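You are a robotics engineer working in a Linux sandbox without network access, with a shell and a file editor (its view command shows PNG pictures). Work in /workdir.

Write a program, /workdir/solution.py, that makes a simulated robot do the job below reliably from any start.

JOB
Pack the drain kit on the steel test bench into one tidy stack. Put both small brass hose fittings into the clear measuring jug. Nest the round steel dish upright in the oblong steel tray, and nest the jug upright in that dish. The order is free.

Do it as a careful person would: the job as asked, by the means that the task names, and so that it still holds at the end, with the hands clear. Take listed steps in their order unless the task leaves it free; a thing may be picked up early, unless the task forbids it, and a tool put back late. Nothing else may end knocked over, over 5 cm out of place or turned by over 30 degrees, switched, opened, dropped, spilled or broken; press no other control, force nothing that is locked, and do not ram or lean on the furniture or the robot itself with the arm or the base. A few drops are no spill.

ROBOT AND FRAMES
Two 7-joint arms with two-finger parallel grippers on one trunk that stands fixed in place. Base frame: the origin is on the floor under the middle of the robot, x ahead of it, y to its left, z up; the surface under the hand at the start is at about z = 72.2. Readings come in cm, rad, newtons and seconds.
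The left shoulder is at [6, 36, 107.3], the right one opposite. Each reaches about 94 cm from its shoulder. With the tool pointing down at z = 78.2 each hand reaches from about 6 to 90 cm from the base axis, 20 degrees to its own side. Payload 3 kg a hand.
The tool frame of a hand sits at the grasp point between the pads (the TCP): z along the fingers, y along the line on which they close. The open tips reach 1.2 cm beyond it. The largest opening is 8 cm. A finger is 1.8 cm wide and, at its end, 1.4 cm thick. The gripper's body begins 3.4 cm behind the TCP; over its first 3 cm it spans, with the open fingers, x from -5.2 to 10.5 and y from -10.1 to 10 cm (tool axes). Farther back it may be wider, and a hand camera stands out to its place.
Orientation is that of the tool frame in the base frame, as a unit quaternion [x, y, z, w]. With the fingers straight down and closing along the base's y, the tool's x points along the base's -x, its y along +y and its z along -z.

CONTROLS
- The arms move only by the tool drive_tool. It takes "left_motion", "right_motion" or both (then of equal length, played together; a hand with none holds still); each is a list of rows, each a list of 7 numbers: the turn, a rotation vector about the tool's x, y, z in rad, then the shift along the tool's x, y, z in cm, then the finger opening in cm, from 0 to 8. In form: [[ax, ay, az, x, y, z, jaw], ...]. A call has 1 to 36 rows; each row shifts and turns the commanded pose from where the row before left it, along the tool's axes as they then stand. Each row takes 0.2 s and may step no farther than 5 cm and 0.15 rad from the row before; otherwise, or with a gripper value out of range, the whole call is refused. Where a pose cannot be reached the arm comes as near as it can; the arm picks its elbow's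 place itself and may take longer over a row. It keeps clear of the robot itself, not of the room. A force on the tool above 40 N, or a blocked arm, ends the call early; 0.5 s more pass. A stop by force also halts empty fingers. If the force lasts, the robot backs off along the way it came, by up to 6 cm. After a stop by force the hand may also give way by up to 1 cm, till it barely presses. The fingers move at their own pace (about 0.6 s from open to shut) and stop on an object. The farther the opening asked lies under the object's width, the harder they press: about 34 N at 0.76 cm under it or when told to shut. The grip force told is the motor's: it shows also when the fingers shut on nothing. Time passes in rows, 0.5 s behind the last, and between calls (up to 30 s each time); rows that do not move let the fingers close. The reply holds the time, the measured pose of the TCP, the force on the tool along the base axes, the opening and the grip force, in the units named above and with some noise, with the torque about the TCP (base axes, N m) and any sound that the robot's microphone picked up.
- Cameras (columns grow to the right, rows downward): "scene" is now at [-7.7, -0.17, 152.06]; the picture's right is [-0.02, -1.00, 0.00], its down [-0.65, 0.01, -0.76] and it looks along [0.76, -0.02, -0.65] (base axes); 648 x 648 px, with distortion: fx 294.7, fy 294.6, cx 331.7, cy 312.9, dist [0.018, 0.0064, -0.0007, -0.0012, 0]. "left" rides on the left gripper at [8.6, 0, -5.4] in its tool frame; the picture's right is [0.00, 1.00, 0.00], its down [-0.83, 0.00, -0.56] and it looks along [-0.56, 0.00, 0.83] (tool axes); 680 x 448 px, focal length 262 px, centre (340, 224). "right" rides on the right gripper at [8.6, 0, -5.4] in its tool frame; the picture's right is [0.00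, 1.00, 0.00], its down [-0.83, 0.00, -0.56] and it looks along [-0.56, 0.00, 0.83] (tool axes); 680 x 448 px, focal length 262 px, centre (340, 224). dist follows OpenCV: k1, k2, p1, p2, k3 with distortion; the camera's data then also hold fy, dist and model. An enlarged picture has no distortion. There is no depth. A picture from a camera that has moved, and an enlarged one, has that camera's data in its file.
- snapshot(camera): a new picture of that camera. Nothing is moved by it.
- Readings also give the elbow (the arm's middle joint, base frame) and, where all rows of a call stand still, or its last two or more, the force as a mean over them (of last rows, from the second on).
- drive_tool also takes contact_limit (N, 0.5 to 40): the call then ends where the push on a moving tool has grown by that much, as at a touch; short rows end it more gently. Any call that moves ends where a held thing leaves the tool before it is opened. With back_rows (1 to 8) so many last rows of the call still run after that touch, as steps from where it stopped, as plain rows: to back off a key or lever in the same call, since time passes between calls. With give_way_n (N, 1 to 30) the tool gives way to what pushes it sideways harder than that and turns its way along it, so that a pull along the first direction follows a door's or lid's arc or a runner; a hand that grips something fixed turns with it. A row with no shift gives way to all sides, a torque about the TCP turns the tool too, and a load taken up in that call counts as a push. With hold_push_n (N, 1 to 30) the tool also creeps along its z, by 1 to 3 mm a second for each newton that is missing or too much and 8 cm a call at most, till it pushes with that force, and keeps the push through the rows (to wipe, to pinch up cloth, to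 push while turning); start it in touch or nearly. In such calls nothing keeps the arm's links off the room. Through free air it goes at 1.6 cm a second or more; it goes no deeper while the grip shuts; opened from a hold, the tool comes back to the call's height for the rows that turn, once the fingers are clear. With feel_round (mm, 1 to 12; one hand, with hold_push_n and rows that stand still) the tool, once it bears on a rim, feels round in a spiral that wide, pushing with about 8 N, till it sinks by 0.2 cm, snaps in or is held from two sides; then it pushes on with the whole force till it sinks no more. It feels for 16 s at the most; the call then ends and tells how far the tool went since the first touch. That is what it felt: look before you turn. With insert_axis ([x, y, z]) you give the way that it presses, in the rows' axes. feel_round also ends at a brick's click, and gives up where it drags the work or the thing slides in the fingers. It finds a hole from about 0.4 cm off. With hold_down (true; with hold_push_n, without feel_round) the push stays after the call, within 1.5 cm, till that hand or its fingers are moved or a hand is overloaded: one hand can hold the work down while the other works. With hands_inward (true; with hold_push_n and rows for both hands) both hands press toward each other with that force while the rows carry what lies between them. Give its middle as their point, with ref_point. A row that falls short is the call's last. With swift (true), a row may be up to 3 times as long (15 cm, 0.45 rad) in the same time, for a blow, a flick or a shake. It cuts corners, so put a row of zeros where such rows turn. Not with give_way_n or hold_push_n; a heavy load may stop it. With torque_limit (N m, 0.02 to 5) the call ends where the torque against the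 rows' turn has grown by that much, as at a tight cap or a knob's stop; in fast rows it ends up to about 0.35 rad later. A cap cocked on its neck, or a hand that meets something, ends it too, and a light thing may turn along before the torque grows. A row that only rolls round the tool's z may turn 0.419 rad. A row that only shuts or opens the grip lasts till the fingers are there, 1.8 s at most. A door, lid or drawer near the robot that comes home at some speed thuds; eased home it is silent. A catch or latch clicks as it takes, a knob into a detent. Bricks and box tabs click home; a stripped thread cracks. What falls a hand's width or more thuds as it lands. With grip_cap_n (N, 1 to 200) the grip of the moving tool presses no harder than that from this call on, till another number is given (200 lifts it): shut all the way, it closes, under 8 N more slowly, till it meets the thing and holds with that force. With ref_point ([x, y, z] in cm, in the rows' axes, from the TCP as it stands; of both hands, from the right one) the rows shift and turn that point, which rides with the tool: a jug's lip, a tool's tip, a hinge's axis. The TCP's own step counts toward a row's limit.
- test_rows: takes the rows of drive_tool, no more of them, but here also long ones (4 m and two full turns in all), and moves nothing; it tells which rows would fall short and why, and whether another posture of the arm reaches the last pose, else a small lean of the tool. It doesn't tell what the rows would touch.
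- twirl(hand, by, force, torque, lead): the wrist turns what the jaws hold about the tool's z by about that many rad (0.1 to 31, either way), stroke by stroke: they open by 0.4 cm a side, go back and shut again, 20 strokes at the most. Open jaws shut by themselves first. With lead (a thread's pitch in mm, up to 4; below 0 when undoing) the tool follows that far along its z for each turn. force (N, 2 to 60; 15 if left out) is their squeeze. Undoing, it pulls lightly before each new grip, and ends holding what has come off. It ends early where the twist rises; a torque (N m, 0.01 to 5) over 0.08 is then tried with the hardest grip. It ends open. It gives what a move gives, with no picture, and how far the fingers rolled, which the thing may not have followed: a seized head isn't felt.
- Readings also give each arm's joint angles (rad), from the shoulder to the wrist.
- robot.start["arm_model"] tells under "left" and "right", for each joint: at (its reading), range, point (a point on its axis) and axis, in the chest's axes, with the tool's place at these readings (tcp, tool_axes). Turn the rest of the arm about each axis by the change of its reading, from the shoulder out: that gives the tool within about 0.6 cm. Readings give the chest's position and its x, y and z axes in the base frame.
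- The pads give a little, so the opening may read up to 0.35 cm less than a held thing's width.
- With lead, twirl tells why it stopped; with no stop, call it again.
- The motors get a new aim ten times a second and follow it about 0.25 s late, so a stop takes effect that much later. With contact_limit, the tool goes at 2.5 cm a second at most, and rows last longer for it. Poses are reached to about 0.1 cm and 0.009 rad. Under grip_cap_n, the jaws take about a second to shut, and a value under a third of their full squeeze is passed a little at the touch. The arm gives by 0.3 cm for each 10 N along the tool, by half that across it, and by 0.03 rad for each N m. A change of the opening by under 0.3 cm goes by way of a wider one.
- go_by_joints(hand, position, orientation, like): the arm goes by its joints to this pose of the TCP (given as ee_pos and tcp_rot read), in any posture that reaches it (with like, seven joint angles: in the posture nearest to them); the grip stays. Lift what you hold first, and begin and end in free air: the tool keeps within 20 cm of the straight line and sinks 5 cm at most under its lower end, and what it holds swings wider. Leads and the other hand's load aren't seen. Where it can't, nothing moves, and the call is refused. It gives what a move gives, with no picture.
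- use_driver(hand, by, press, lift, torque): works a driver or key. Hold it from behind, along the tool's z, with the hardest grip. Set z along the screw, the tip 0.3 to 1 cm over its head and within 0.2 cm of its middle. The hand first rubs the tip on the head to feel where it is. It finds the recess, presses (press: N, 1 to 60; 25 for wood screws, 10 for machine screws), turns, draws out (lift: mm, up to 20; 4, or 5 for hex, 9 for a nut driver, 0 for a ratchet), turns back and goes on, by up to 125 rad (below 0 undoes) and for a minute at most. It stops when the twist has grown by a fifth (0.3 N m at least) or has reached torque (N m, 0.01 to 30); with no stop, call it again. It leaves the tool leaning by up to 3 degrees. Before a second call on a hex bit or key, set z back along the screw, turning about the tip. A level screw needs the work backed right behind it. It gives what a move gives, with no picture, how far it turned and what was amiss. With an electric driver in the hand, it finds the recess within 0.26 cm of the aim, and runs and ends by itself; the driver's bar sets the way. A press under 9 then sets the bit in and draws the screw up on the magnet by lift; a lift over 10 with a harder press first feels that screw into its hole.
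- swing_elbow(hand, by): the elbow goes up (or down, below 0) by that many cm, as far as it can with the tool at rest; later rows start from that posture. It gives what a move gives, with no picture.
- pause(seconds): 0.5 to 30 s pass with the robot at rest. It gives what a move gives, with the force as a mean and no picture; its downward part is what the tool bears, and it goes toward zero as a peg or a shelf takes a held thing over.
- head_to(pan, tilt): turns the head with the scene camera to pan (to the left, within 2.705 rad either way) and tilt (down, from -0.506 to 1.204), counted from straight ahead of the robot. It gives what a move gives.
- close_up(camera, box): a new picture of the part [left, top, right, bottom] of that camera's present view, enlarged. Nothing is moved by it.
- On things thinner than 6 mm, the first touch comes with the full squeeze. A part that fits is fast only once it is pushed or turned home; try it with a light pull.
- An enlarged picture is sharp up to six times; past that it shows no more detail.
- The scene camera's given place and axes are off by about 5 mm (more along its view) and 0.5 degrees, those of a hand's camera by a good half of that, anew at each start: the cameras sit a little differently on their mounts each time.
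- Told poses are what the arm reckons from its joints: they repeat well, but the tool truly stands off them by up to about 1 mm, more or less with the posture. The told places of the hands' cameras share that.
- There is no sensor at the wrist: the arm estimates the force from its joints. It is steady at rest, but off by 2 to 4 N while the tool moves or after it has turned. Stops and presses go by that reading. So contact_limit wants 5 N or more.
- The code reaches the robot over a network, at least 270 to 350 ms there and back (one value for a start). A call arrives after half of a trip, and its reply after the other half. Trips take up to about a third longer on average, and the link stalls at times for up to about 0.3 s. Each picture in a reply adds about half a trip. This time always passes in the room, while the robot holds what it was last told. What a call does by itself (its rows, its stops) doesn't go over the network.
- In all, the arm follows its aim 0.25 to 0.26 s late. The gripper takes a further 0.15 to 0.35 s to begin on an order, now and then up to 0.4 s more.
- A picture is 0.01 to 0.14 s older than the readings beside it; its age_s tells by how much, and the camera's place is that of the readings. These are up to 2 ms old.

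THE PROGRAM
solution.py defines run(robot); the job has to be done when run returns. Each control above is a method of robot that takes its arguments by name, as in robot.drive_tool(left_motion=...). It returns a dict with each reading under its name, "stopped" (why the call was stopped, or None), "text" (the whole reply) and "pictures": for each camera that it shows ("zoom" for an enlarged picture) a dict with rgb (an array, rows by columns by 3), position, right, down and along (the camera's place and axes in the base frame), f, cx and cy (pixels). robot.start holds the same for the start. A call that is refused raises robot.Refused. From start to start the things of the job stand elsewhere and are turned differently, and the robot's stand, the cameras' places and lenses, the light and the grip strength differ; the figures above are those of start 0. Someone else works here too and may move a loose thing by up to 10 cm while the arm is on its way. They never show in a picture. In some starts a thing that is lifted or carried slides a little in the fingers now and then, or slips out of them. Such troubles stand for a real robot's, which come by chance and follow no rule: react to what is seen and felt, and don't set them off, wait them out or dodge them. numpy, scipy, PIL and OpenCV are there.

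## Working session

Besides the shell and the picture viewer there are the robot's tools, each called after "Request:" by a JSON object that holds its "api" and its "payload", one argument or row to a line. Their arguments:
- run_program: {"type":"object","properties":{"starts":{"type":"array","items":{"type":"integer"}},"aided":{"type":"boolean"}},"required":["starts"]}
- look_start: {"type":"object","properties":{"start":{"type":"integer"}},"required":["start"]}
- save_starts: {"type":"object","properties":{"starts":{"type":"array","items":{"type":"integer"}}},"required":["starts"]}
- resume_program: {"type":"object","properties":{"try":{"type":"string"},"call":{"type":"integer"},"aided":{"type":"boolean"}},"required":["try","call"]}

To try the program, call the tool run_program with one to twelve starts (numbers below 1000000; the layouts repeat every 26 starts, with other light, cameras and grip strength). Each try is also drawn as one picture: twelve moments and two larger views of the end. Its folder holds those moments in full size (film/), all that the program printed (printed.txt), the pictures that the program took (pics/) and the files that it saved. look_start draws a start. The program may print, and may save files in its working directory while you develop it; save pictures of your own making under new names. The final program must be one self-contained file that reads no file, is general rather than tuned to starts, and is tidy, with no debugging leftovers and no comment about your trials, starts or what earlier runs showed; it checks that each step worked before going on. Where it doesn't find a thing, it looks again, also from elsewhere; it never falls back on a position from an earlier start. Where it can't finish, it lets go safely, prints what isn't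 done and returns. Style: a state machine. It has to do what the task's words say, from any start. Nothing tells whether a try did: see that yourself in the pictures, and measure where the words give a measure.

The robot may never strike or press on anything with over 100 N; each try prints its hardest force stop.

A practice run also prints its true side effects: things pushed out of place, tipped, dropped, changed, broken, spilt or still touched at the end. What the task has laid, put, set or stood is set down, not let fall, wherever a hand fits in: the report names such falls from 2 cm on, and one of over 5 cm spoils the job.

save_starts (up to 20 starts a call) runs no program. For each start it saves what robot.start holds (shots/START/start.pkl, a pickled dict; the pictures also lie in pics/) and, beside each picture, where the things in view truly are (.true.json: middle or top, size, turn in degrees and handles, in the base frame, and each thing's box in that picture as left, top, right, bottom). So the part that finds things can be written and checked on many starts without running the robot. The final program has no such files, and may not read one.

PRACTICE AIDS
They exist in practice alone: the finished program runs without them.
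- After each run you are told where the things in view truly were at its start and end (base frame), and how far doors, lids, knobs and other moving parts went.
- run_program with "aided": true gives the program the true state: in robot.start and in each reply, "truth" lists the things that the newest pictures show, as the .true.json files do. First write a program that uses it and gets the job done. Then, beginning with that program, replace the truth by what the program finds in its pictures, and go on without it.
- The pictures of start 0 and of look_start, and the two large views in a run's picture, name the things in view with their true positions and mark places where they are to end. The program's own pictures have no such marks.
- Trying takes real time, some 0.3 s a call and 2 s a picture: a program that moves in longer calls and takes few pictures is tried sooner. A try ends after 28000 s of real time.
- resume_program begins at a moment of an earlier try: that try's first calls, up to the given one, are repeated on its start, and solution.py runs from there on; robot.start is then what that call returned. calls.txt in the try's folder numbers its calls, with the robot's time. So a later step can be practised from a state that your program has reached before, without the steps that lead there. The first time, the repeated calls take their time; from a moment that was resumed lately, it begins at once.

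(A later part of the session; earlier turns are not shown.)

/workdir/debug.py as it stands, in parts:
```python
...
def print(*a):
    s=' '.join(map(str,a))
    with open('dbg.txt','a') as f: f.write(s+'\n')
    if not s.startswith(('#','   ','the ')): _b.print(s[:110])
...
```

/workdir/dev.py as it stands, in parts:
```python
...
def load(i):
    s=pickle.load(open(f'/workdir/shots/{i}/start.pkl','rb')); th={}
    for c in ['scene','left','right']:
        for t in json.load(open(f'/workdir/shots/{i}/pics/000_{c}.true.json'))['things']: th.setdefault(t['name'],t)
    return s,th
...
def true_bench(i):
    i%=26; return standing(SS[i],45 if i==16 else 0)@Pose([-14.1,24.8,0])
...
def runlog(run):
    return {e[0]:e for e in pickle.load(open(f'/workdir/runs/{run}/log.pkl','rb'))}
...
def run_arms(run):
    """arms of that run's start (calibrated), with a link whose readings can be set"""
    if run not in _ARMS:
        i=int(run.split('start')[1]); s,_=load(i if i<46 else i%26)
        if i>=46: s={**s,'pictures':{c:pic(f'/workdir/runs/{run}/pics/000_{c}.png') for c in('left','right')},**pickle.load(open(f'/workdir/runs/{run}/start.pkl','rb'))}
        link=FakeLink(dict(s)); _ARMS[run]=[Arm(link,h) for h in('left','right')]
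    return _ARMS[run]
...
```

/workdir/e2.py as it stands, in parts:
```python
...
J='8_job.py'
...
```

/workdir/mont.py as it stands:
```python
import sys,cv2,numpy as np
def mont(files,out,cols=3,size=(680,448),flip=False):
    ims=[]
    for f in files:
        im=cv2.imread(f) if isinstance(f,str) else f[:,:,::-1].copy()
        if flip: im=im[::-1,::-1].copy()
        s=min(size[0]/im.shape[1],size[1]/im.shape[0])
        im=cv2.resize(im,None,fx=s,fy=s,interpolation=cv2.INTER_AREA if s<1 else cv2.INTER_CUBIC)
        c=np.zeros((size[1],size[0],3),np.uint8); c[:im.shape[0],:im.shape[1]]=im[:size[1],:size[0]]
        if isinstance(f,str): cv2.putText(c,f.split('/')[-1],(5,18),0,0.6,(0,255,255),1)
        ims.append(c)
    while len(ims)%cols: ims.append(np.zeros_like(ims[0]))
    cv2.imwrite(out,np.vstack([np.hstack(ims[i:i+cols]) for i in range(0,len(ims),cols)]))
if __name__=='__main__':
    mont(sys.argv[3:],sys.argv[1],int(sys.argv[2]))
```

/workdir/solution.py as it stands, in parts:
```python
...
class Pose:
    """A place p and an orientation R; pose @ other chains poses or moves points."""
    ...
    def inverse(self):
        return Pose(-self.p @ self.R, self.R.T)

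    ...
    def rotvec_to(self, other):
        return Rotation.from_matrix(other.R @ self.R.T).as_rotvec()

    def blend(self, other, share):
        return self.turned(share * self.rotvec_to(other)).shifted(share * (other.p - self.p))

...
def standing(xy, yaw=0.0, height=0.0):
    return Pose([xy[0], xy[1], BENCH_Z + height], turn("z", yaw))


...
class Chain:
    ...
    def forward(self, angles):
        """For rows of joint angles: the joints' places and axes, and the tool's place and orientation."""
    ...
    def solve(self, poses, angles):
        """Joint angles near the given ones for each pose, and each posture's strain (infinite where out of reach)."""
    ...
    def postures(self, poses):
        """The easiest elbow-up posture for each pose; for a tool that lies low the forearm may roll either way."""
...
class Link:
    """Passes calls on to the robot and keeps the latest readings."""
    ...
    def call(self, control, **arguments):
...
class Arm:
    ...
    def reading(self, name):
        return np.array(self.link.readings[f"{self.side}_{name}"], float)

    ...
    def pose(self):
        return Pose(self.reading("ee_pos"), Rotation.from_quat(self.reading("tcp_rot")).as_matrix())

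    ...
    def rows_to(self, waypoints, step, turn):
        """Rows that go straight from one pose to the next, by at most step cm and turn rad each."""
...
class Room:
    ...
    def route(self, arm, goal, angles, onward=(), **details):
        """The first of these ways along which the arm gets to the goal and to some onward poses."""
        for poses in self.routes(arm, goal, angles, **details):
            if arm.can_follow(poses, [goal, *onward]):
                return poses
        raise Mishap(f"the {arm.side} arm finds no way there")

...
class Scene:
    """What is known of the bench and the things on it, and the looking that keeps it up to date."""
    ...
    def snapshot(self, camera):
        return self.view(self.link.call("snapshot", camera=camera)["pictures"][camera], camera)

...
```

```bash
cd /workdir && for s in 26 32 36; do echo == $s; cut -c1-150 runs/031_start$s/dbg.txt | grep -v "bench sh\|close_in gap\|in jug\|choose\| grasp \|touch" | sed -n '14,200p' | head -$([ $s = 26 ] && echo 100 || echo 0); done
```

```text
== 26
#24 t61 drop_in right cost 0.0 [57.05 -8.85 84.3 ] lean 0 yaw 72 jaw 4.6 j5 0.0
the right hand takes the fitting to the jug
#28 t70 approach right cost 4.6 [ 58.33 -46.87  74.24] lean 30 yaw -30 jaw 5.2 j5 0.9
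   #33 fitting N sh 0.63 seen 1.00 [ 58.64 -46.88] nipple err [0.14 0.02] dyaw 0 tilt 0
   #34 MOVED brass hose nipple [58.5, -46.9, 73.9] -> [63.3, -45.0, 73.9] tilt 0
close_in: no fitting shows there from close by
#35 t91 recover gap 5.18 F [0.  0.1 0.3] at [ 56.95 -44.29  78.69]
#37 t93 survey 
   #44 confirm dish True sh 0.92 seen 1.00 [80.63 35.24 72.2 ] y0 t0.0 err [-0.17  0.04  0.  ] truetilt 0
   #45 confirm tray True sh 0.77 seen 1.00 [83.98 17.56 72.2 ] y89 t0.0 err [0.08 0.26 0.  ] truetilt 0 dyaw -0.1
   #46 confirm jug True sh 0.73 seen 0.96 [56.94 -8.83 72.2 ] y-85 t0.0 err [-0.06 -0.03  0.  ] truetilt 0 dyaw 1.4
   fittings [(array([ 62.98, -44.91]), 'nipple err [-0.32  0.09] dyaw 9 tilt 0')] doubtful 1 clutter 668
the right hand takes the fitting to the jug
#46 t108 approach right cost 7.1 [ 62.67 -44.65  75.1 ] lean 60 yaw 140 jaw 5.2 j5 -2.2
   #52 fitting N sh 0.59 seen 1.00 [ 63.51 -44.94] nipple err [0.21 0.06] dyaw 1 tilt 0
   #55 fitting N sh 0.55 seen 1.00 [ 63.46 -44.92] nipple err [0.16 0.08] dyaw 0 tilt 0
#57 t147 lift gap 2.97 F [ 1.3  0.1 -3.1] at [ 63.2  -44.63  75.16]
#58 t149 carry right cost 0.0 [56.94 -8.83 84.3 ] lean 0 yaw 71 jaw 4.6 j5 0.0
carry: the right arm stopped: stopped in row 14 (right hand): the held thing left the tool; the commanded pose is now the measured one
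#60 t153 recover gap 0.0 F [ 1.4 -0.2 -0.3] at [ 58.92 -32.22  91.38]
#62 t156 survey 
   #69 confirm dish True sh 0.86 seen 1.00 [80.69 35.19 72.2 ] y-0 t0.0 err [-0.11 -0.01  0.  ] truetilt 0
   #70 confirm tray True sh 0.87 seen 0.96 [83.95 17.37 72.2 ] y89 t0.0 err [0.05 0.07 0.  ] truetilt 0 dyaw -0.2
   #71 confirm jug True sh 0.61 seen 1.00 [56.73 -8.53 72.2 ] y-85 t0.0 err [-0.17  0.07  0.  ] truetilt 0 dyaw 2.4
   fittings [(array([ 58.99, -19.48]), 'nipple err [0.09 0.42] dyaw -13 tilt 180')] doubtful 0 clutter 747
the right hand takes the fitting to the jug
#71 t168 approach right cost 7.4 [ 58.88 -20.94  75.16] lean 37 yaw 160 jaw 8.0 j5 0.4
   #78 fitting N sh 0.38 seen 1.00 [ 58.76 -19.52] nipple err [-0.14  0.38] dyaw -0 tilt 180
#78 t198 approach right cost 7.7 [ 58.48 -20.95  75.16] lean 37 yaw 153 jaw 8.0 j5 0.4
   #83 fitting N sh 0.51 seen 1.00 [ 58.93 -19.6 ] nipple err [0.03 0.3 ] dyaw -0 tilt 180
#83 t203 approach right cost 7.6 [ 58.89 -21.05  75.16] lean 37 yaw 163 jaw 8.0 j5 0.4
   #88 fitting N sh 0.38 seen 1.00 [ 58.71 -19.52] nipple err [-0.19  0.38] dyaw -0 tilt 180
#88 t210 approach right cost 7.8 [ 58.43 -20.95  75.16] lean 37 yaw 153 jaw 8.0 j5 0.4
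   #93 fitting N sh 0.51 seen 1.00 [ 58.94 -19.6 ] nipple err [0.04 0.3 ] dyaw -0 tilt 180
#93 t215 approach right cost 7.5 [ 58.91 -21.06  75.16] lean 37 yaw 163 jaw 8.0 j5 0.4
   #98 fitting N sh 0.38 seen 1.00 [ 58.68 -19.47] nipple err [-0.22  0.43] dyaw -0 tilt 180
approach: it does not settle
#98 t222 recover gap 7.98 F [ 1.  -1.2 -0.6] at [ 65.98 -26.44  87.1 ]
#100 t226 survey 
   #107 confirm dish True sh 0.92 seen 1.00 [80.67 35.21 72.2 ] y-0 t0.0 err [-0.13  0.01  0.  ] truetilt 0
   #108 confirm tray True sh 0.78 seen 1.00 [84.04 17.65 72.2 ] y89 t0.0 err [0.14 0.35 0.  ] truetilt 0 dyaw 0.2
   #109 confirm jug True sh 0.61 seen 1.00 [56.61 -8.34 72.2 ] y-85 t0.0 err [-0.29  0.26  0.  ] truetilt 0 dyaw 2.5
   fittings [(array([ 58.92, -19.69]), 'nipple err [0.02 0.21] dyaw -13 tilt 180')] doubtful 1 clutter 813
the left hand takes the jug to the side
#109 t238 approach left cost 0.0 [62.19 -7.81 84.45] lean 4 yaw -85 jaw 3.0 j5 0.0
   #114 confirm jug True sh 0.54 seen 1.00 [57.14 -8.44 72.2 ] y-86 t0.0 err [0.24 0.16 0.  ] truetilt 0 dyaw 1.2
   #116 confirm jug True sh 0.60 seen 0.85 [57.2  -8.37 72.2 ] y-92 t0.0 err [0.3  0.23 0.  ] truetilt 0 dyaw -4.6
#118 t273 lift gap 0.45 F [-0.3 -0.9 -1.2] at [62.68 -7.99 84.45]
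   #120 in hand jug sh 0.77 seen 0.48 [57.49 -8.11 76.45] y-94 t0.6 err [0.29 0.29 0.25] truetilt 0 dyaw -5.5 gap 0.45
#120 t275 carry left cost 1.0 [62.19  7.2  84.16] lean 4 yaw -131 jaw 2.2 j5 -0.0
   #123 in hand jug sh 0.60 seen 0.55 [58.29 10.87 75.42] y-141 t0.3 err [0.59 0.07 0.72] truetilt 1 dyaw -3.0 gap 0.39
#123 t280 set_down left cost 0.0 [62.09  7.16 83.86] lean 5 yaw -131 jaw 2.2 j5 -0.0
#128 t290 release gap 0.39 F [-0.2 -0.7  3.1] at [62.11  7.1  84.65]
   #131 confirm jug True sh 0.41 seen 1.00 [57.83 10.68 72.2 ] y-143 t0.0 err [ 0.13 -0.12  0.  ] truetilt 0 dyaw -5.2
the right hand takes the fitting to the jug
#131 t294 approach right cost 0.0 [ 58.92 -19.69  74.  ] lean 0 yaw 30 jaw 5.2 j5 0.0
   #138 fitting N sh 0.51 seen 1.00 [ 59.03 -19.8 ] nipple err [0.13 0.1 ] dyaw -0 tilt 180
   #141 fitting N sh 0.41 seen 1.00 [ 59.26 -19.6 ] nipple err [0.36 0.3 ] dyaw 0 tilt 180
#143 t323 lift gap 2.97 F [ 0.8 -0.8 -0.7] at [ 59.27 -19.63  74.  ]
#144 t325 carry right cost 0.0 [57.83 10.68 84.3 ] lean 0 yaw 88 jaw 4.6 j5 0.0
   #147 confirm jug True sh 0.62 seen 0.91 [57.82 10.76 72.2 ] y-142 t0.0 err [ 0.12 -0.04  0.  ] truetilt 0 dyaw -4.2
#147 t331 drop_in right cost 0.0 [57.82 10.76 84.3 ] lean 0 yaw 88 jaw 4.6 j5 0.0
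the left hand takes the dish to the tray
#151 t339 approach left cost 0.4 [74.01 37.   75.3 ] lean 13 yaw 75 jaw 3.0 j5 0.1
   #157 confirm dish True sh 0.87 seen 1.00 [80.69 34.98 72.2 ] y0 t0.0 err [-0.11 -0.22  0.  ] truetilt 0
   #159 confirm dish True sh 0.83 seen 0.92 [80.72 35.03 72.2 ] y0 t0.0 err [-0.08 -0.17  0.  ] truetilt 0
#161 t366 lift gap 0.39 F [2.2 0.7 2.6] at [74.21 36.84 75.54]
   #163 in hand dish sh 0.74 seen 0.65 [80.13 34.48 75.47] y-4 t6.9 err [-0.04 -0.13  0.06] truetilt 7 gap 0.28
#163 t368 carry left cost 0.3 [77.72 20.1  77.57] lean 20 yaw 75 jaw 1.6 j5 0.1
   #166 in hand dish sh 0.76 seen 0.66 [84.07 17.65 77.63] y-5 t0.3 err [-0.03 -0.15  0.03] truetilt 0 gap 0.28
   #167 confirm tray True sh 0.77 seen 0.43 [83.88 17.18 72.2 ] y89 t0.0 err [-0.02 -0.12  0.  ] truetilt 0 dyaw -0.4
#167 t373 perch left cost 0.4 [77.53 19.71 77.59] lean 20 yaw 75 jaw 1.6 j5 0.1
   #169 perch sh 0.78/0.89 seen 0.38 rel [0.   0.02 6.58] tilt 0.2 true [0.  0.  6.5] tilt 0 cam [-5.4  10.24 12.92] trayh -0.11
#171 t380 release gap 0.28 F [-1.3  1.5 -2.1] at [77.56 19.65 77.65]
   #174 confirm dish True sh 0.88 seen 1.00 [83.83 17.13 74.58] y-5 t0.3 err [-0.08 -0.17  0.08] truetilt 0
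the left hand takes the jug to the dish
#174 t384 approach left cost 0.0 [61.25  6.33 84.45] lean 4 yaw 38 jaw 3.0 j5 -0.0
   #177 confirm jug True sh 0.63 seen 1.00 [57.71 10.76 72.2 ] y-139 t0.0 err [-0.19 -0.14  0.  ] truetilt 0 dyaw -1.4
   #179 confirm jug True sh 0.54 seen 0.91 [57.74 10.67 72.2 ] y-140 t0.0 err [-0.16 -0.23  0.  ] truetilt 0 dyaw -2.3
#181 t402 lift gap 0.42 F [ 0.7 -1.9 -0.5] at [61.39  6.48 84.37]
lift: the jug is not in the fingers
#182 t404 recover gap 1.57 F [ 0.8 -0.8 -0.2] at [61.42  6.48 88.45]
   #183 MOVED brass hose nipple [62.4, 8.8, 75.6] -> [58.4, 10.4, 74.3] tilt 0
   #183 MOVED brass hose union [59.4, 7.2, 74.9] -> [54.8, 9.3, 74.1] tilt 0
   #183 MOVED measuring jug [58.7, 7.0, 81.0] -> [56.0, 8.2, 79.4] tilt 0
#184 t406 survey 
   #191 confirm dish True sh 0.91 seen 1.00 [83.75 17.34 74.47] y0 t0.3 err [-0.15  0.03 -0.03] truetilt 0
   #192 confirm tray True sh 0.73 seen 0.56 [84.13 17.69 72.2 ] y89 t0.0 err [0.23 0.39 0.  ] truetilt 0 dyaw 0.2
   #193 confirm jug True sh 0.63 seen 0.92 [56.55  9.67 72.2 ] y-117 t0.0 err [-0.15  0.17  0.  ] truetilt 0 dyaw 1.3
   fittings [] doubtful 0 clutter 706
the left hand takes the jug to the dish
#193 t418 approach left cost 0.0 [61.56  7.15 84.45] lean 4 yaw -117 jaw 3.0 j5 0.0
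   #198 confirm jug True sh 0.50 seen 1.00 [56.98  9.59 72.2 ] y-118 t0.0 err [0.28 0.09 0.  ] truetilt 0 dyaw 0.3
   #200 confirm jug True sh 0.56 seen 0.87 [57.04  9.6  72.2 ] y-123 t0.0 err [0.34 0.1  0.  ] truetilt 0 dyaw -4.9
#202 t452 lift gap 0.45 F [ 2.  -1.1  0.5] at [62.    7.05 84.43]
   #204 in hand jug sh 0.74 seen 0.49 [57.6   9.76 76.34] y-122 t1.1 err [0.4  0.06 0.14] truetilt 0 dyaw 0.5 gap 0.45
#205 t454 carry left cost 0.5 [81.86 22.55 87.88] lean 5 yaw 17 jaw 2.2 j5 0.1
   #209 in hand jug sh 0.65 seen 0.50 [83.2  17.09 80.6 ] y11 t0.7 err [-0.3   0.09  0.3 ] truetilt 1 dyaw 3.8 gap 0.31
   #211 confirm dish True sh 0.78 seen 1.00 [83.79 17.35 74.56] y0 t0.2 err [-0.11  0.04  0.06] truetilt 0
#211 t466 set_down left cost 1.4 [81.91 22.72 88.09] lean 4 yaw 17 jaw 2.2 j5 0.1
== 32
== 36
```

```bash
cd /workdir && sed -n '118,128p' runs/031_start29/calls.txt | cut -c1-260; ls runs/031_start29/ runs/031_start29/film; sed -n '181,186p' runs/031_start26/calls.txt | cut -c1-260; grep -n "#1[12][0-9] .*short\|reach" runs/031_start29/dbg.txt | head; python - <<'EOF'
from dev import *
L=runlog('031_start29')
for n in (115,117,min(k for k in L if k>117)): print(n,L[n][3]['left_joint angles'],L[n][3]['left_elbow'],L[n][3]['left_ee_pos'],L[n][3]['right_ee_pos'])
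a=run_arms('031_start29')[0]; print(a.chain.limits.T,a.home_angles)
EOF
```

```text
118 286.7 s drive_tool
119 287.9 s drive_tool
120 288.3 s test_rows
121 294.6 s drive_tool
122 294.9 s test_rows
123 297.5 s drive_tool
124 297.8 s test_rows
125 299.5 s drive_tool
126 302.9 s go_by_joints
127 305.3 s go_by_joints
128 308.6 s go_by_joints
runs/031_start29/:
calls.txt
dbg.txt
film
film.png
fits.pkl
log.pkl
pics
printed.txt
solution.py
start.pkl

runs/031_start29/film:
00_0s.png
01_40s.png
02_68s.png
03_95s.png
04_137s.png
05_176s.png
06_208s.png
07_268s.png
08_340s.png
09_426s.png
10_534s.png
11_633s.png
181 401.7 s drive_tool
182 403.5 s drive_tool
183 404.9 s drive_tool
184 406.3 s drive_tool
185 406.6 s test_rows
186 411.6 s drive_tool
115 [1.529, 0.81, -0.401, 1.632, -0.206, 0.36, 0.955] [10.4, 8.0, 123.6] [35.93, -33.88, 86.37] [19.99, -62.01, 112.0]
117 [1.415, 1.084, -0.356, 1.346, -0.166, 0.367, 0.955] [13.68, 5.31, 115.2] [40.2, -36.07, 78.16] [19.99, -62.01, 112.0]
129 [0.403, -0.649, 0.016, 2.599, 0.01, 1.19, 0.412] [-5.59, 40.82, 137.49] [37.95, 21.7, 110.18] [37.94, -24.35, 110.25]
[[-2.86 -1.73 -2.86  0.1  -2.86 -0.58 -3.65]
 [ 2.86  1.73  2.86  3.04  2.86  3.12  2.08]] [-0.43 -0.98  0.    2.74  0.    1.38 -0.43]
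```

```bash
cd /workdir && cp solution.py sol_keep.py && cat parts/[0-9]*.py > solution.py && cat >> solution.py <<'EOF'

def run(robot):
    np.set_printoptions(precision=2,suppress=True,linewidth=200)
    import pickle
    s=pickle.load(open('/workdir/shots/29/start.pkl','rb')) if False else None
    r=robot.start; print(list(r))
    link=Link(robot)
    link.readings['pictures']={c:robot.snapshot(camera=c)['pictures'][c] for c in('left','right')}
    arms=[Arm(link,h) for h in('left','right')]; a=arms[0]; a.jaw=5.2
    sc=Scene(link,arms); sc.bench=standing((40,-58.8))@Pose([-14.1,24.8,0])
    sc.jug.pose=standing((33.7,-11.1),-120); sc.dish.pose=standing((36.9,34.5)); sc.tray.pose=standing((58.7,34.8),85)
    room=sc.room(unsure=sc.vessels)
    way=room.route(a,a.home,a.home_angles,(),pace=3.0)
    rows=a.rows_to(way,4.5,0.13); print(len(rows))
    for k in range(0,len(rows),4):
        r=link.call('drive_tool',left_motion=rows[k:k+4])
        print(k,a.pose.p,a.reading('joint angles'),a.reading('elbow'),a.reading('contact_force'),r['stopped'])
        if r['stopped']:
            print(r['text'][:900]); robot.snapshot(camera='scene'); break
EOF
```

```text
(no output)
```

Request:
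{"api": "resume_program", "payload": {
  "try": "031_start29",
  "call": 119,
  "aided": true
}}

```text
start 29: the program ran to its end; ended at 302 s after 11 calls; force stops 0; side effects: none; picture: runs/032_start29/film.png
truly, at the start (base frame, cm): brass hose nipple middle [42.2, -37.0, 73.9], turned 112.0 degrees; jug top [33.7, -11.1, 72.6], turned -120.0 degrees; brass hose union middle [33.8, 7.3, 73.7], turned -125.0 degrees; steel parts dish middle [36.9, 34.5, 74.3], turned 110.0 degrees; drip tray top [58.7, 34.8, 72.6], turned 85.0 degrees; measuring jug middle [33.0, -12.4, 79.4], turned -120.0 degrees; parts dish top [36.9, 34.5, 73.6], turned 110.0 degrees; steel drip tray middle [58.7, 34.8, 73.9], turned 85.0 degrees; black filter housing middle [72.0, -1.5, 76.6], turned -90.0 degrees; run key of the drive middle [77.5, -58.4, 118.9], slid to -0.0 (shut 0.0, open 0.4)
truly, at the end (base frame, cm): brass hose nipple middle [42.2, -37.0, 73.9], turned 112.0 degrees; jug top [33.7, -11.1, 72.6], turned -120.0 degrees; brass hose union middle [33.3, -11.6, 74.1], turned -176.0 degrees; steel parts dish middle [36.9, 34.5, 74.3], turned 110.0 degrees; measuring jug middle [33.0, -12.4, 79.4], turned -120.0 degrees; parts dish top [36.9, 34.5, 73.6], turned 110.0 degrees; motor shaft middle [37.8, -59.4, 83.5], turned to 0.0 degrees (shut 0.0, open 360.0); steel drip tray middle [58.7, 34.8, 73.9], turned 85.0 degrees
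truly, parts that move: run key of the drive slides from 0 (shut) to 4 (open) mm: -0 at the start, -0 to -0 on the way, -0 at the end; motor shaft turns from 0 (shut) to 360 (open) degrees: 0 at the start, 0 to 0 on the way, 0 at the end
['stopped', 'text', 't', 'left_ee_pos', 'left_tcp_rot', 'left_contact_force', 'left_torque', 'left_finger_gap', 'left_grip_force', 'left_joint angles', 'left_elbow', 'right_ee_pos', 'right_tcp_rot', 'right_contact_force', 'right_torque', 'right_finger_gap', 'right_grip_force', 'right_joint angles', 'right_elbow', "left joints allow a turn about the tool's z of", 'chest position', 'chest axes', 'head pan, tilt', 'truth', 'pictures', 'arm_model']
34
0 [ 39.08 -32.95  90.14] [ 1.5   0.76 -0.41  1.59 -0.17  0.48  0.92] [ 11.32   9.   124.9 ] [ 1.6 -0.3 -2.7] None
4 [ 37.86 -22.23  90.38] [ 1.58  0.52 -0.5   1.97 -0.21  0.47  1.03] [  9.81  13.91 131.1 ] [ 0.4 -2.4 -1.5] None
8 [ 36.62 -11.62  90.4 ] [ 1.59  0.29 -0.56  2.28 -0.26  0.46  1.08] [ 10.09  20.11 135.49] [-0.9 -0.9 -1.8] None
12 [35.44 -1.   94.42] [ 1.55 -0.08 -0.63  2.54 -0.45  0.57  1.14] [ 11.01  31.91 139.29] [ 0.7 -0.4 -1.9] None
16 [34.26  9.6  98.6 ] [ 1.44 -0.52 -0.68  2.74 -0.63  0.81  1.14] [  9.8   46.58 137.92] [ 0.  -1.7 -2.6] None
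20 [ 33.1   20.3  102.74] [ 1.2  -0.94 -0.65  2.86 -0.66  1.12  0.99] [  2.82  58.1  131.09] [ 0.6 -1.2 -3.7] None
24 [ 32.65  24.51 104.38] [ 1.11 -1.09 -0.64  2.88 -0.66  1.26  0.9 ] [ -0.81  60.6  127.71] [ 0.8 -2.8 -2.8] stopped in row 3 (left hand): the arm was blocked (forearm on something outside); the commanded pose is now the measured one
t: 301.3
left_ee_pos: [32.65, 24.51, 104.38]
left_tcp_rot: [0.033, 0.998, 0.003, 0.045]
left_contact_force: [0.8, -2.8, -2.8]
left_torque: [0.22, 0.01, 0.08]
left_finger_gap: 5.17
left_grip_force: 0.0
left_joint angles: [1.107, -1.093, -0.641, 2.875, -0.658, 1.26, 0.899]
left_elbow: [-0.81, 60.6, 127.71]
right_ee_pos: [20.03, -62.07, 112.0]
right_tcp_rot: [0.0, 1.0, 0.001, 0.0]
right_contact_force: [0.3, 0.6, 0.1]
right_torque: [0.24, -0.22, -0.12]
right_finger_gap: 8.0
right_grip_force: 0.1
right_joint angles: [-1.035, -0.859, -0.035, 2.677, -0.026, 1.323, -1.051]
right_elbow: [-3.7, -20.21, 134.2]
left joints allow a turn about the tool's z of: [4.887, -2.618]
the left forearm leant on something, up to 51 N
chest position: [0.04, -0.09, 107.3]
chest axes: [[1.0, 0.0, -0.0004], [0.0, 1.0, 0.0008], [0.0004, -0.0008, 1.0]]
head pan, tilt: [0.082, 0.956]
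hardest press of base, trunk or arm
```

```bash
cd /workdir && cp sol_keep.py solution.py; tail -5 runs/032_start29/printed.txt | cut -c1-300; cat > t52.py <<'EOF'
from dev import *
a=run_arms('031_start29')[0]; ch=a.chain
obs=[([39.08,-32.95,90.14],[1.5,.76,-.41,1.59,-.17,.48,.92],[11.32,9,124.9]),([37.86,-22.23,90.38],[1.58,.52,-.5,1.97,-.21,.47,1.03],[9.81,13.91,131.1]),([36.62,-11.62,90.4],[1.59,.29,-.56,2.28,-.26,.46,1.08],[10.09,20.11,135.49]),([35.44,-1,94.42],[1.55,-.08,-.63,2.54,-.45,.57,1.14],[11.01,31.91,139.29]),([34.26,9.6,98.6],[1.44,-.52,-.68,2.74,-.63,.81,1.14],[9.8,46.58,137.92]),([33.1,20.3,102.74],[1.2,-.94,-.65,2.86,-.66,1.12,.99],[2.82,58.1,131.09])]
Q=np.array([o[1] for o in obs]); J,_,p,R=ch.forward(Q); print(J[:,3]-[o[2] for o in obs])
P=[Pose(x,r) for x,r in zip(p,R)]
def follow(q,poses,W=np.ones(7)):
    out=[]
    for pose in poses:
        for _ in range(3):
            j,ax,p,R=[x[0] for x in ch.forward(q[None])]
            miss=np.r_[pose.p-p,30*Pose(p,R).rotvec_to(pose)]; E=np.hstack([np.cross(ax,p-j),30*ax]).T
            q=q+W*(E.T@np.linalg.solve(E*W@E.T+1*np.eye(6),miss))
        out.append(q)
    return np.array(out)
way=[A.blend(B,k/4) for A,B in zip(P,P[1:]) for k in range(1,5)]
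q=follow(Q[0],way)[3::4]; print(q-Q[1:]); print(ch.forward(q)[0][:,3])
q0=ch.postures([P[0]])[0][0]; print(q0); q=follow(q0,way)[3::4]; print(ch.forward(q)[0][:,3])
print(ch.forward(ch.postures(P)[0])[0][:,3])
EOF
python t52.py; python - <<'EOF'
from dev import *
import os
for run in sorted(os.listdir('runs')):
    if run<'028' or not os.path.exists(f'runs/{run}/log.pkl'): continue
    L=runlog(run); tb=true_bench(int(run.split('start')[1]))
    y=max((tb.inverse()@e[3]['left_elbow'])[1] for e in L.values()); t=[max(abs(e[3][s+'_joint angles'][2]) for e in L.values()) for s in('left','right')]
    if y>80 or max(t)>0.6: print(run,round(y),t,end=' | ')
EOF
```

```text
the left forearm leant on something, up to 51 N
chest position: [0.04, -0.09, 107.3]
chest axes: [[1.0, 0.0, -0.0004], [0.0, 1.0, 0.0008], [0.0004, -0.0008, 1.0]]
head pan, tilt: [0.082, 0.956]
hardest press of base, trunk or arm
[[-0.12  0.06  0.11]
 [-0.06  0.09  0.04]
 [-0.01  0.09  0.11]
 [-0.07  0.09  0.05]
 [ 0.02  0.17  0.  ]
 [-0.01 -0.09  0.16]]
[[ 0.01  0.   -0.01  0.    0.01 -0.   -0.  ]
 [ 0.02  0.   -0.02  0.    0.02 -0.   -0.01]
 [ 0.07 -0.   -0.07 -0.   -0.01  0.    0.01]
 [ 0.01 -0.   -0.01 -0.   -0.01  0.    0.01]
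 [ 0.01 -0.01 -0.01 -0.   -0.01  0.01  0.01]]
[[  9.67  13.96 131.12]
 [  9.85  20.08 135.56]
 [ 11.14  32.14 139.33]
 [ 10.02  46.91 137.84]
 [  3.12  58.3  131.02]]
[ 1.28  0.72 -0.16  1.57 -0.48  0.52  1.1 ]
[[ 13.5   15.71 131.76]
 [ 12.75  21.69 135.87]
 [ 10.16  31.45 139.38]
 [  5.56  42.98 139.22]
 [ -1.95  52.88 134.13]]
[[ 14.84  10.49 125.67]
 [ 14.43  16.14 131.81]
 [ 13.81  22.29 135.9 ]
 [  9.67  31.1  139.39]
 [  1.9   39.54 139.52]
 [ -8.08  44.28 135.6 ]]
028_start10 66 [0.915, 0.4] | 028_start11 70 [0.73, 0.501] | 028_start23 65 [1.07, 0.565] | 028_start3 78 [0.387, 0.75] | 028_start6 70 [0.398, 1.033] | 028_start8 74 [0.34, 0.977] | 028_start9 60 [0.831, 2.382] | 029_start2 55 [0.805, 0.586] | 029_start24 67 [2.646, 0.38] | 030_start12 69 [0.859, 0.464] | 030_start13 73 [0.778, 2.361] | 030_start17 74 [0.997, 0.483] | 030_start19 83 [1.012, 0.597] | 030_start20 70 [0.904, 0.428] | 030_start22 71 [0.876, 0.791] | 030_start25 62 [0.826, 2.4] | 031_start13 68 [0.422, 2.356] | 031_start26 74 [0.346, 0.911] | 031_start27 85 [0.564, 0.995] | 031_start28 61 [0.843, 0.394] | 031_start29 79 [0.632, 0.794] | 031_start32 77 [0.77, 2.356] | 031_start34 82 [0.518, 1.023] | 031_start35 60 [0.267, 2.569] | 031_start36 65 [0.956, 0.382] | 
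```

```bash
cd /workdir && ls && wc -l parts/*.py && cat build.sh && cat parts/1_head.py parts/2_vision.py
```

```text
__pycache__
bench.pkl
brass.pkl
build.sh
debug.py
dev.py
e1.py
e2.py
e3.py
e4.py
edit.py
exp2.py
exp3.py
exp4.py
exp5.py
exp6.py
held.pkl
heldposes.pkl
jugs.pkl
lib0.py
mont.py
ov.py
parts
parts_v1
parts_v2
parts_v3
perch.pkl
perchcal.pkl
pics
room1.py
room2.py
runs
shape1.py
shots
sol_keep.py
solution.py
start0
t1.py
t10.py
t11.py
t12.py
t13.py
t14.py
t15.py
t16.py
t17.py
t18.py
t2.py
t20.py
t21.py
t22.py
t23.py
t24.py
t25.py
t26.py
t27.py
t28.py
t29.py
t3.py
t30.py
t31.py
t32.py
t33.py
t34.py
t35.py
t36.py
t37.py
t38.py
t39.py
t4.py
t40.py
t41.py
t42.py
t43.py
t44.py
t45.py
t46.py
t47.py
t48.py
t49.py
t5.py
t50.py
t51.py
t52.py
t6.py
t7.py
t8.py
t9.py
tab.py
v
  129 parts/1_head.py
   97 parts/2_vision.py
  237 parts/3_shapes.py
  172 parts/4_find.py
  170 parts/5_arm.py
  144 parts/6_room.py
  223 parts/7_scene.py
  442 parts/8_job.py
 1614 total
#!/bin/bash
cd /workdir; cat parts/[0-9]*.py > solution.py
[ "$1" = final ] || cat debug.py >> solution.py
python -m py_compile solution.py && wc -l solution.py
"""Pack the drain kit: both brass fittings into the jug, the dish into the tray, the jug into the dish.

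Lengths are in cm and angles in degrees unless a name says otherwise; places are in the base frame.
"""
import contextlib
import copy
import itertools
from dataclasses import dataclass, replace

import cv2
import numpy as np
from scipy import fft, ndimage
from scipy.spatial import KDTree
from scipy.spatial.transform import Rotation

BENCH_Z = 72.2
UP = np.array([0.0, 0.0, 1.0])
NO_POINTS = np.empty((0, 3))


class Mishap(Exception):
    """A step did not go as planned."""


# ---------------------------------------------------------------- geometry

def turn(axis, degrees):
    return Rotation.from_euler(axis, degrees, degrees=True).as_matrix()


def heading(vector):
    return np.degrees(np.arctan2(vector[1], vector[0]))


def toward(degrees):
    return turn("z", degrees)[:, 0]


def wrap(degrees):
    return (degrees + 180) % 360 - 180


def length(vectors):
    return np.linalg.norm(vectors, axis=-1)


def ring(radius, z, count=72):
    angles = np.linspace(0, 2 * np.pi, count, endpoint=False)
    return np.stack([radius * np.cos(angles), radius * np.sin(angles), z + 0 * angles], axis=1)


def polyline(corners, spacing):
    """Evenly spaced points along the straight pieces between corners."""
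    corners = np.asarray(corners, float)
    run = np.concatenate([[0], np.cumsum(length(np.diff(corners, axis=0)))])
    at = np.linspace(0, run[-1], max(2, int(run[-1] / spacing) + 1))
    return np.stack([np.interp(at, run, column) for column in corners.T], axis=1)


def lattice(*axes):
    return np.array(list(itertools.product(*axes)), float)


def corners(box):
    return lattice(*np.transpose(box))


def filled(box, spacing):
    return lattice(*(np.linspace(low, high, int(np.ceil((high - low) / spacing)) + 1) for low, high in zip(*box)))


class Pose:
    """A place p and an orientation R; pose @ other chains poses or moves points."""

    def __init__(self, p=(0, 0, 0), R=np.eye(3)):
        self.p, self.R = np.array(p, float), np.array(R, float)

    def __matmul__(self, other):
        if isinstance(other, Pose):
            return Pose(self.p + self.R @ other.p, self.R @ other.R)
        return self.p + np.asarray(other, float) @ self.R.T

    def inverse(self):
        return Pose(-self.p @ self.R, self.R.T)

    def shifted(self, by):
        return Pose(self.p + by, self.R)

    def turned(self, rotvec):
        return Pose(self.p, Rotation.from_rotvec(rotvec).as_matrix() @ self.R)

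    def backed(self, distance):
        """The pose drawn back along its own z."""
        return self.shifted(-distance * self.R[:, 2])

    def rotvec_to(self, other):
        return Rotation.from_matrix(other.R @ self.R.T).as_rotvec()

    def blend(self, other, share):
        return self.turned(share * self.rotvec_to(other)).shifted(share * (other.p - self.p))

    def levelled(self):
        axis = np.cross(self.R[:, 2], UP)
        return self.turned(axis * np.radians(self.tilt) / max(length(axis), 1e-9))

    @property
    def yaw(self):
        return heading(self.levelled().R[:, 0])

    @property
    def height(self):
        return self.p[2] - BENCH_Z

    @property
    def tilt(self):
        return np.degrees(np.arccos(np.clip(self.R[2, 2], -1, 1)))


def spun(degrees):
    return Pose(R=turn("z", degrees))


def standing(xy, yaw=0.0, height=0.0):
    return Pose([xy[0], xy[1], BENCH_Z + height], turn("z", yaw))


def pointing(yaw, pitch=0.0, roll=0.0):
    """Tool axes: fingers down, camera behind them as seen along yaw; pitch leans the tips ahead, roll to the left."""
    return turn("z", yaw) @ turn("y", -pitch) @ turn("x", roll) @ np.diag([-1.0, 1.0, -1.0])


# ---------------------------------------------------------------- pictures

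class View:
    """One picture with its camera model and a mask of the pixels that may be used."""

    def __init__(self, picture):
        self.rgb = np.asarray(picture["rgb"], np.float32)
        self.grey = self.rgb.mean(axis=2)
        red, green, blue = np.log(cv2.GaussianBlur(self.rgb, None, 1.2) + 8).transpose(2, 0, 1)
        self.warmth, self.redness = red - blue, red - green
        self.eye = np.array(picture["position"], float)
        self.axes = np.array([picture["right"], picture["down"], picture["along"]], float)
        self.focal = np.array([picture["f"], picture.get("fy", picture["f"])], float)
        self.centre = np.array([picture["cx"], picture["cy"]], float) - 0.5
        self.dist = picture.get("dist")
        self.usable = np.ones(self.grey.shape, np.float32)
        self.grain = max(0.5, float(np.median(np.abs(np.diff(self.grey, axis=1)))))

    def depth(self, points):
        return (points - self.eye) @ self.axes[2]

    def project(self, points):
        local = (points - self.eye) @ self.axes.T
        xy = np.clip(local[..., :2] / np.maximum(local[..., 2:], 1e-3), -20, 20)
        if self.dist is not None:
            k1, k2, p1, p2, k3 = self.dist
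            xy = np.clip(xy, -2, 2)
            x, y = xy[..., 0], xy[..., 1]
            r2 = x * x + y * y
            gain = 1 + k1 * r2 + k2 * r2 ** 2 + k3 * r2 ** 3
            xy = np.stack([x * gain + 2 * p1 * x * y + p2 * (r2 + 2 * x * x),
                           y * gain + p1 * (r2 + 2 * y * y) + 2 * p2 * x * y], axis=-1)
        return self.centre + self.focal * xy

    @staticmethod
    def sample(image, pixels, border=cv2.BORDER_REPLICATE):
        pixels = pixels.astype(np.float32)
        return cv2.remap(image, pixels.reshape(len(pixels), -1, 2), None, cv2.INTER_LINEAR,
                         borderMode=border).reshape(pixels.shape[:-1] + image.shape[2:])

    def shows(self, pixels):
        return self.sample(self.usable, pixels, cv2.BORDER_CONSTANT) > 0.99

    def moved(self, by):
        """This view with its camera's place and axes corrected by a pose."""
        view = copy.copy(self)
        view.eye, view.axes = by @ self.eye, self.axes @ by.R.T
        return view

    def without(self, *solids):
        """This view with the outlines of some convex solids, given by their corners, masked out."""
        view = copy.copy(self)
        view.usable = self.usable.copy()
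        for corners in solids:
            ahead = corners[self.depth(corners) > 0.5]
            if len(ahead) > 2:
                hull = cv2.convexHull(np.round(self.project(ahead)).astype(np.int32))
                cv2.fillConvexPoly(view.usable, hull, 0)
                cv2.polylines(view.usable, [hull], True, 0, 5)
        return view


class Chart:
    """A level grid over a rectangle in some frame, on to which pictures are laid."""

    def __init__(self, frame, low, high, cell):
        self.frame, self.low, self.cell = frame, np.array(low, float), cell
        x, y = np.meshgrid(np.arange(low[0], high[0], cell), np.arange(low[1], high[1], cell))
        self.points = frame @ np.stack([x, y, 0 * x], axis=-1)

    def pixels(self, view, height):
        return view.project(self.points + height * UP)

    def edges(self, view, height):
        """The picture's edges at that height as complex numbers: strength, and twice the direction across them."""
        pixels = self.pixels(view, height)
        shrink = np.median(view.focal[0] * self.cell / length(self.points + height * UP - view.eye))
        grey = view.sample(cv2.GaussianBlur(view.grey, None, max(0.6, 0.4 * shrink)), pixels)
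        dy, dx = np.gradient(cv2.GaussianBlur(grey, None, 0.7))
        power = cv2.GaussianBlur(dx * dx + dy * dy, None, 2.0) + (0.5 * view.grain) ** 2
        return np.complex64((dx + 1j * dy) ** 2 / power * ndimage.binary_erosion(view.shows(pixels), iterations=2))

    def warming(self, view, height):
        """Steps in the picture's warmth at that height, as complex numbers that point to the warmer side."""
        pixels = self.pixels(view, height)
        dy, dx = np.gradient(cv2.GaussianBlur(view.sample(view.warmth, pixels), None, 1.0))
        step = dx + 1j * dy
        return np.complex64(step / np.hypot(abs(step), 0.02) * ndimage.binary_erosion(view.shows(pixels), iterations=2))

    def coldness(self, view, height):
        """How much colder than its wide surroundings the picture is at that height, from -1 to 1."""
        pixels = self.pixels(view, height)
        warmth, shown = view.sample(view.warmth, pixels), np.float32(view.shows(pixels))
        around = [cv2.GaussianBlur(layer, None, 15 / self.cell) for layer in (warmth * shown, shown)]
        return np.complex64(np.clip((around[0] / (around[1] + 1e-6) - warmth) / 0.15, -1, 1) * shown)
```

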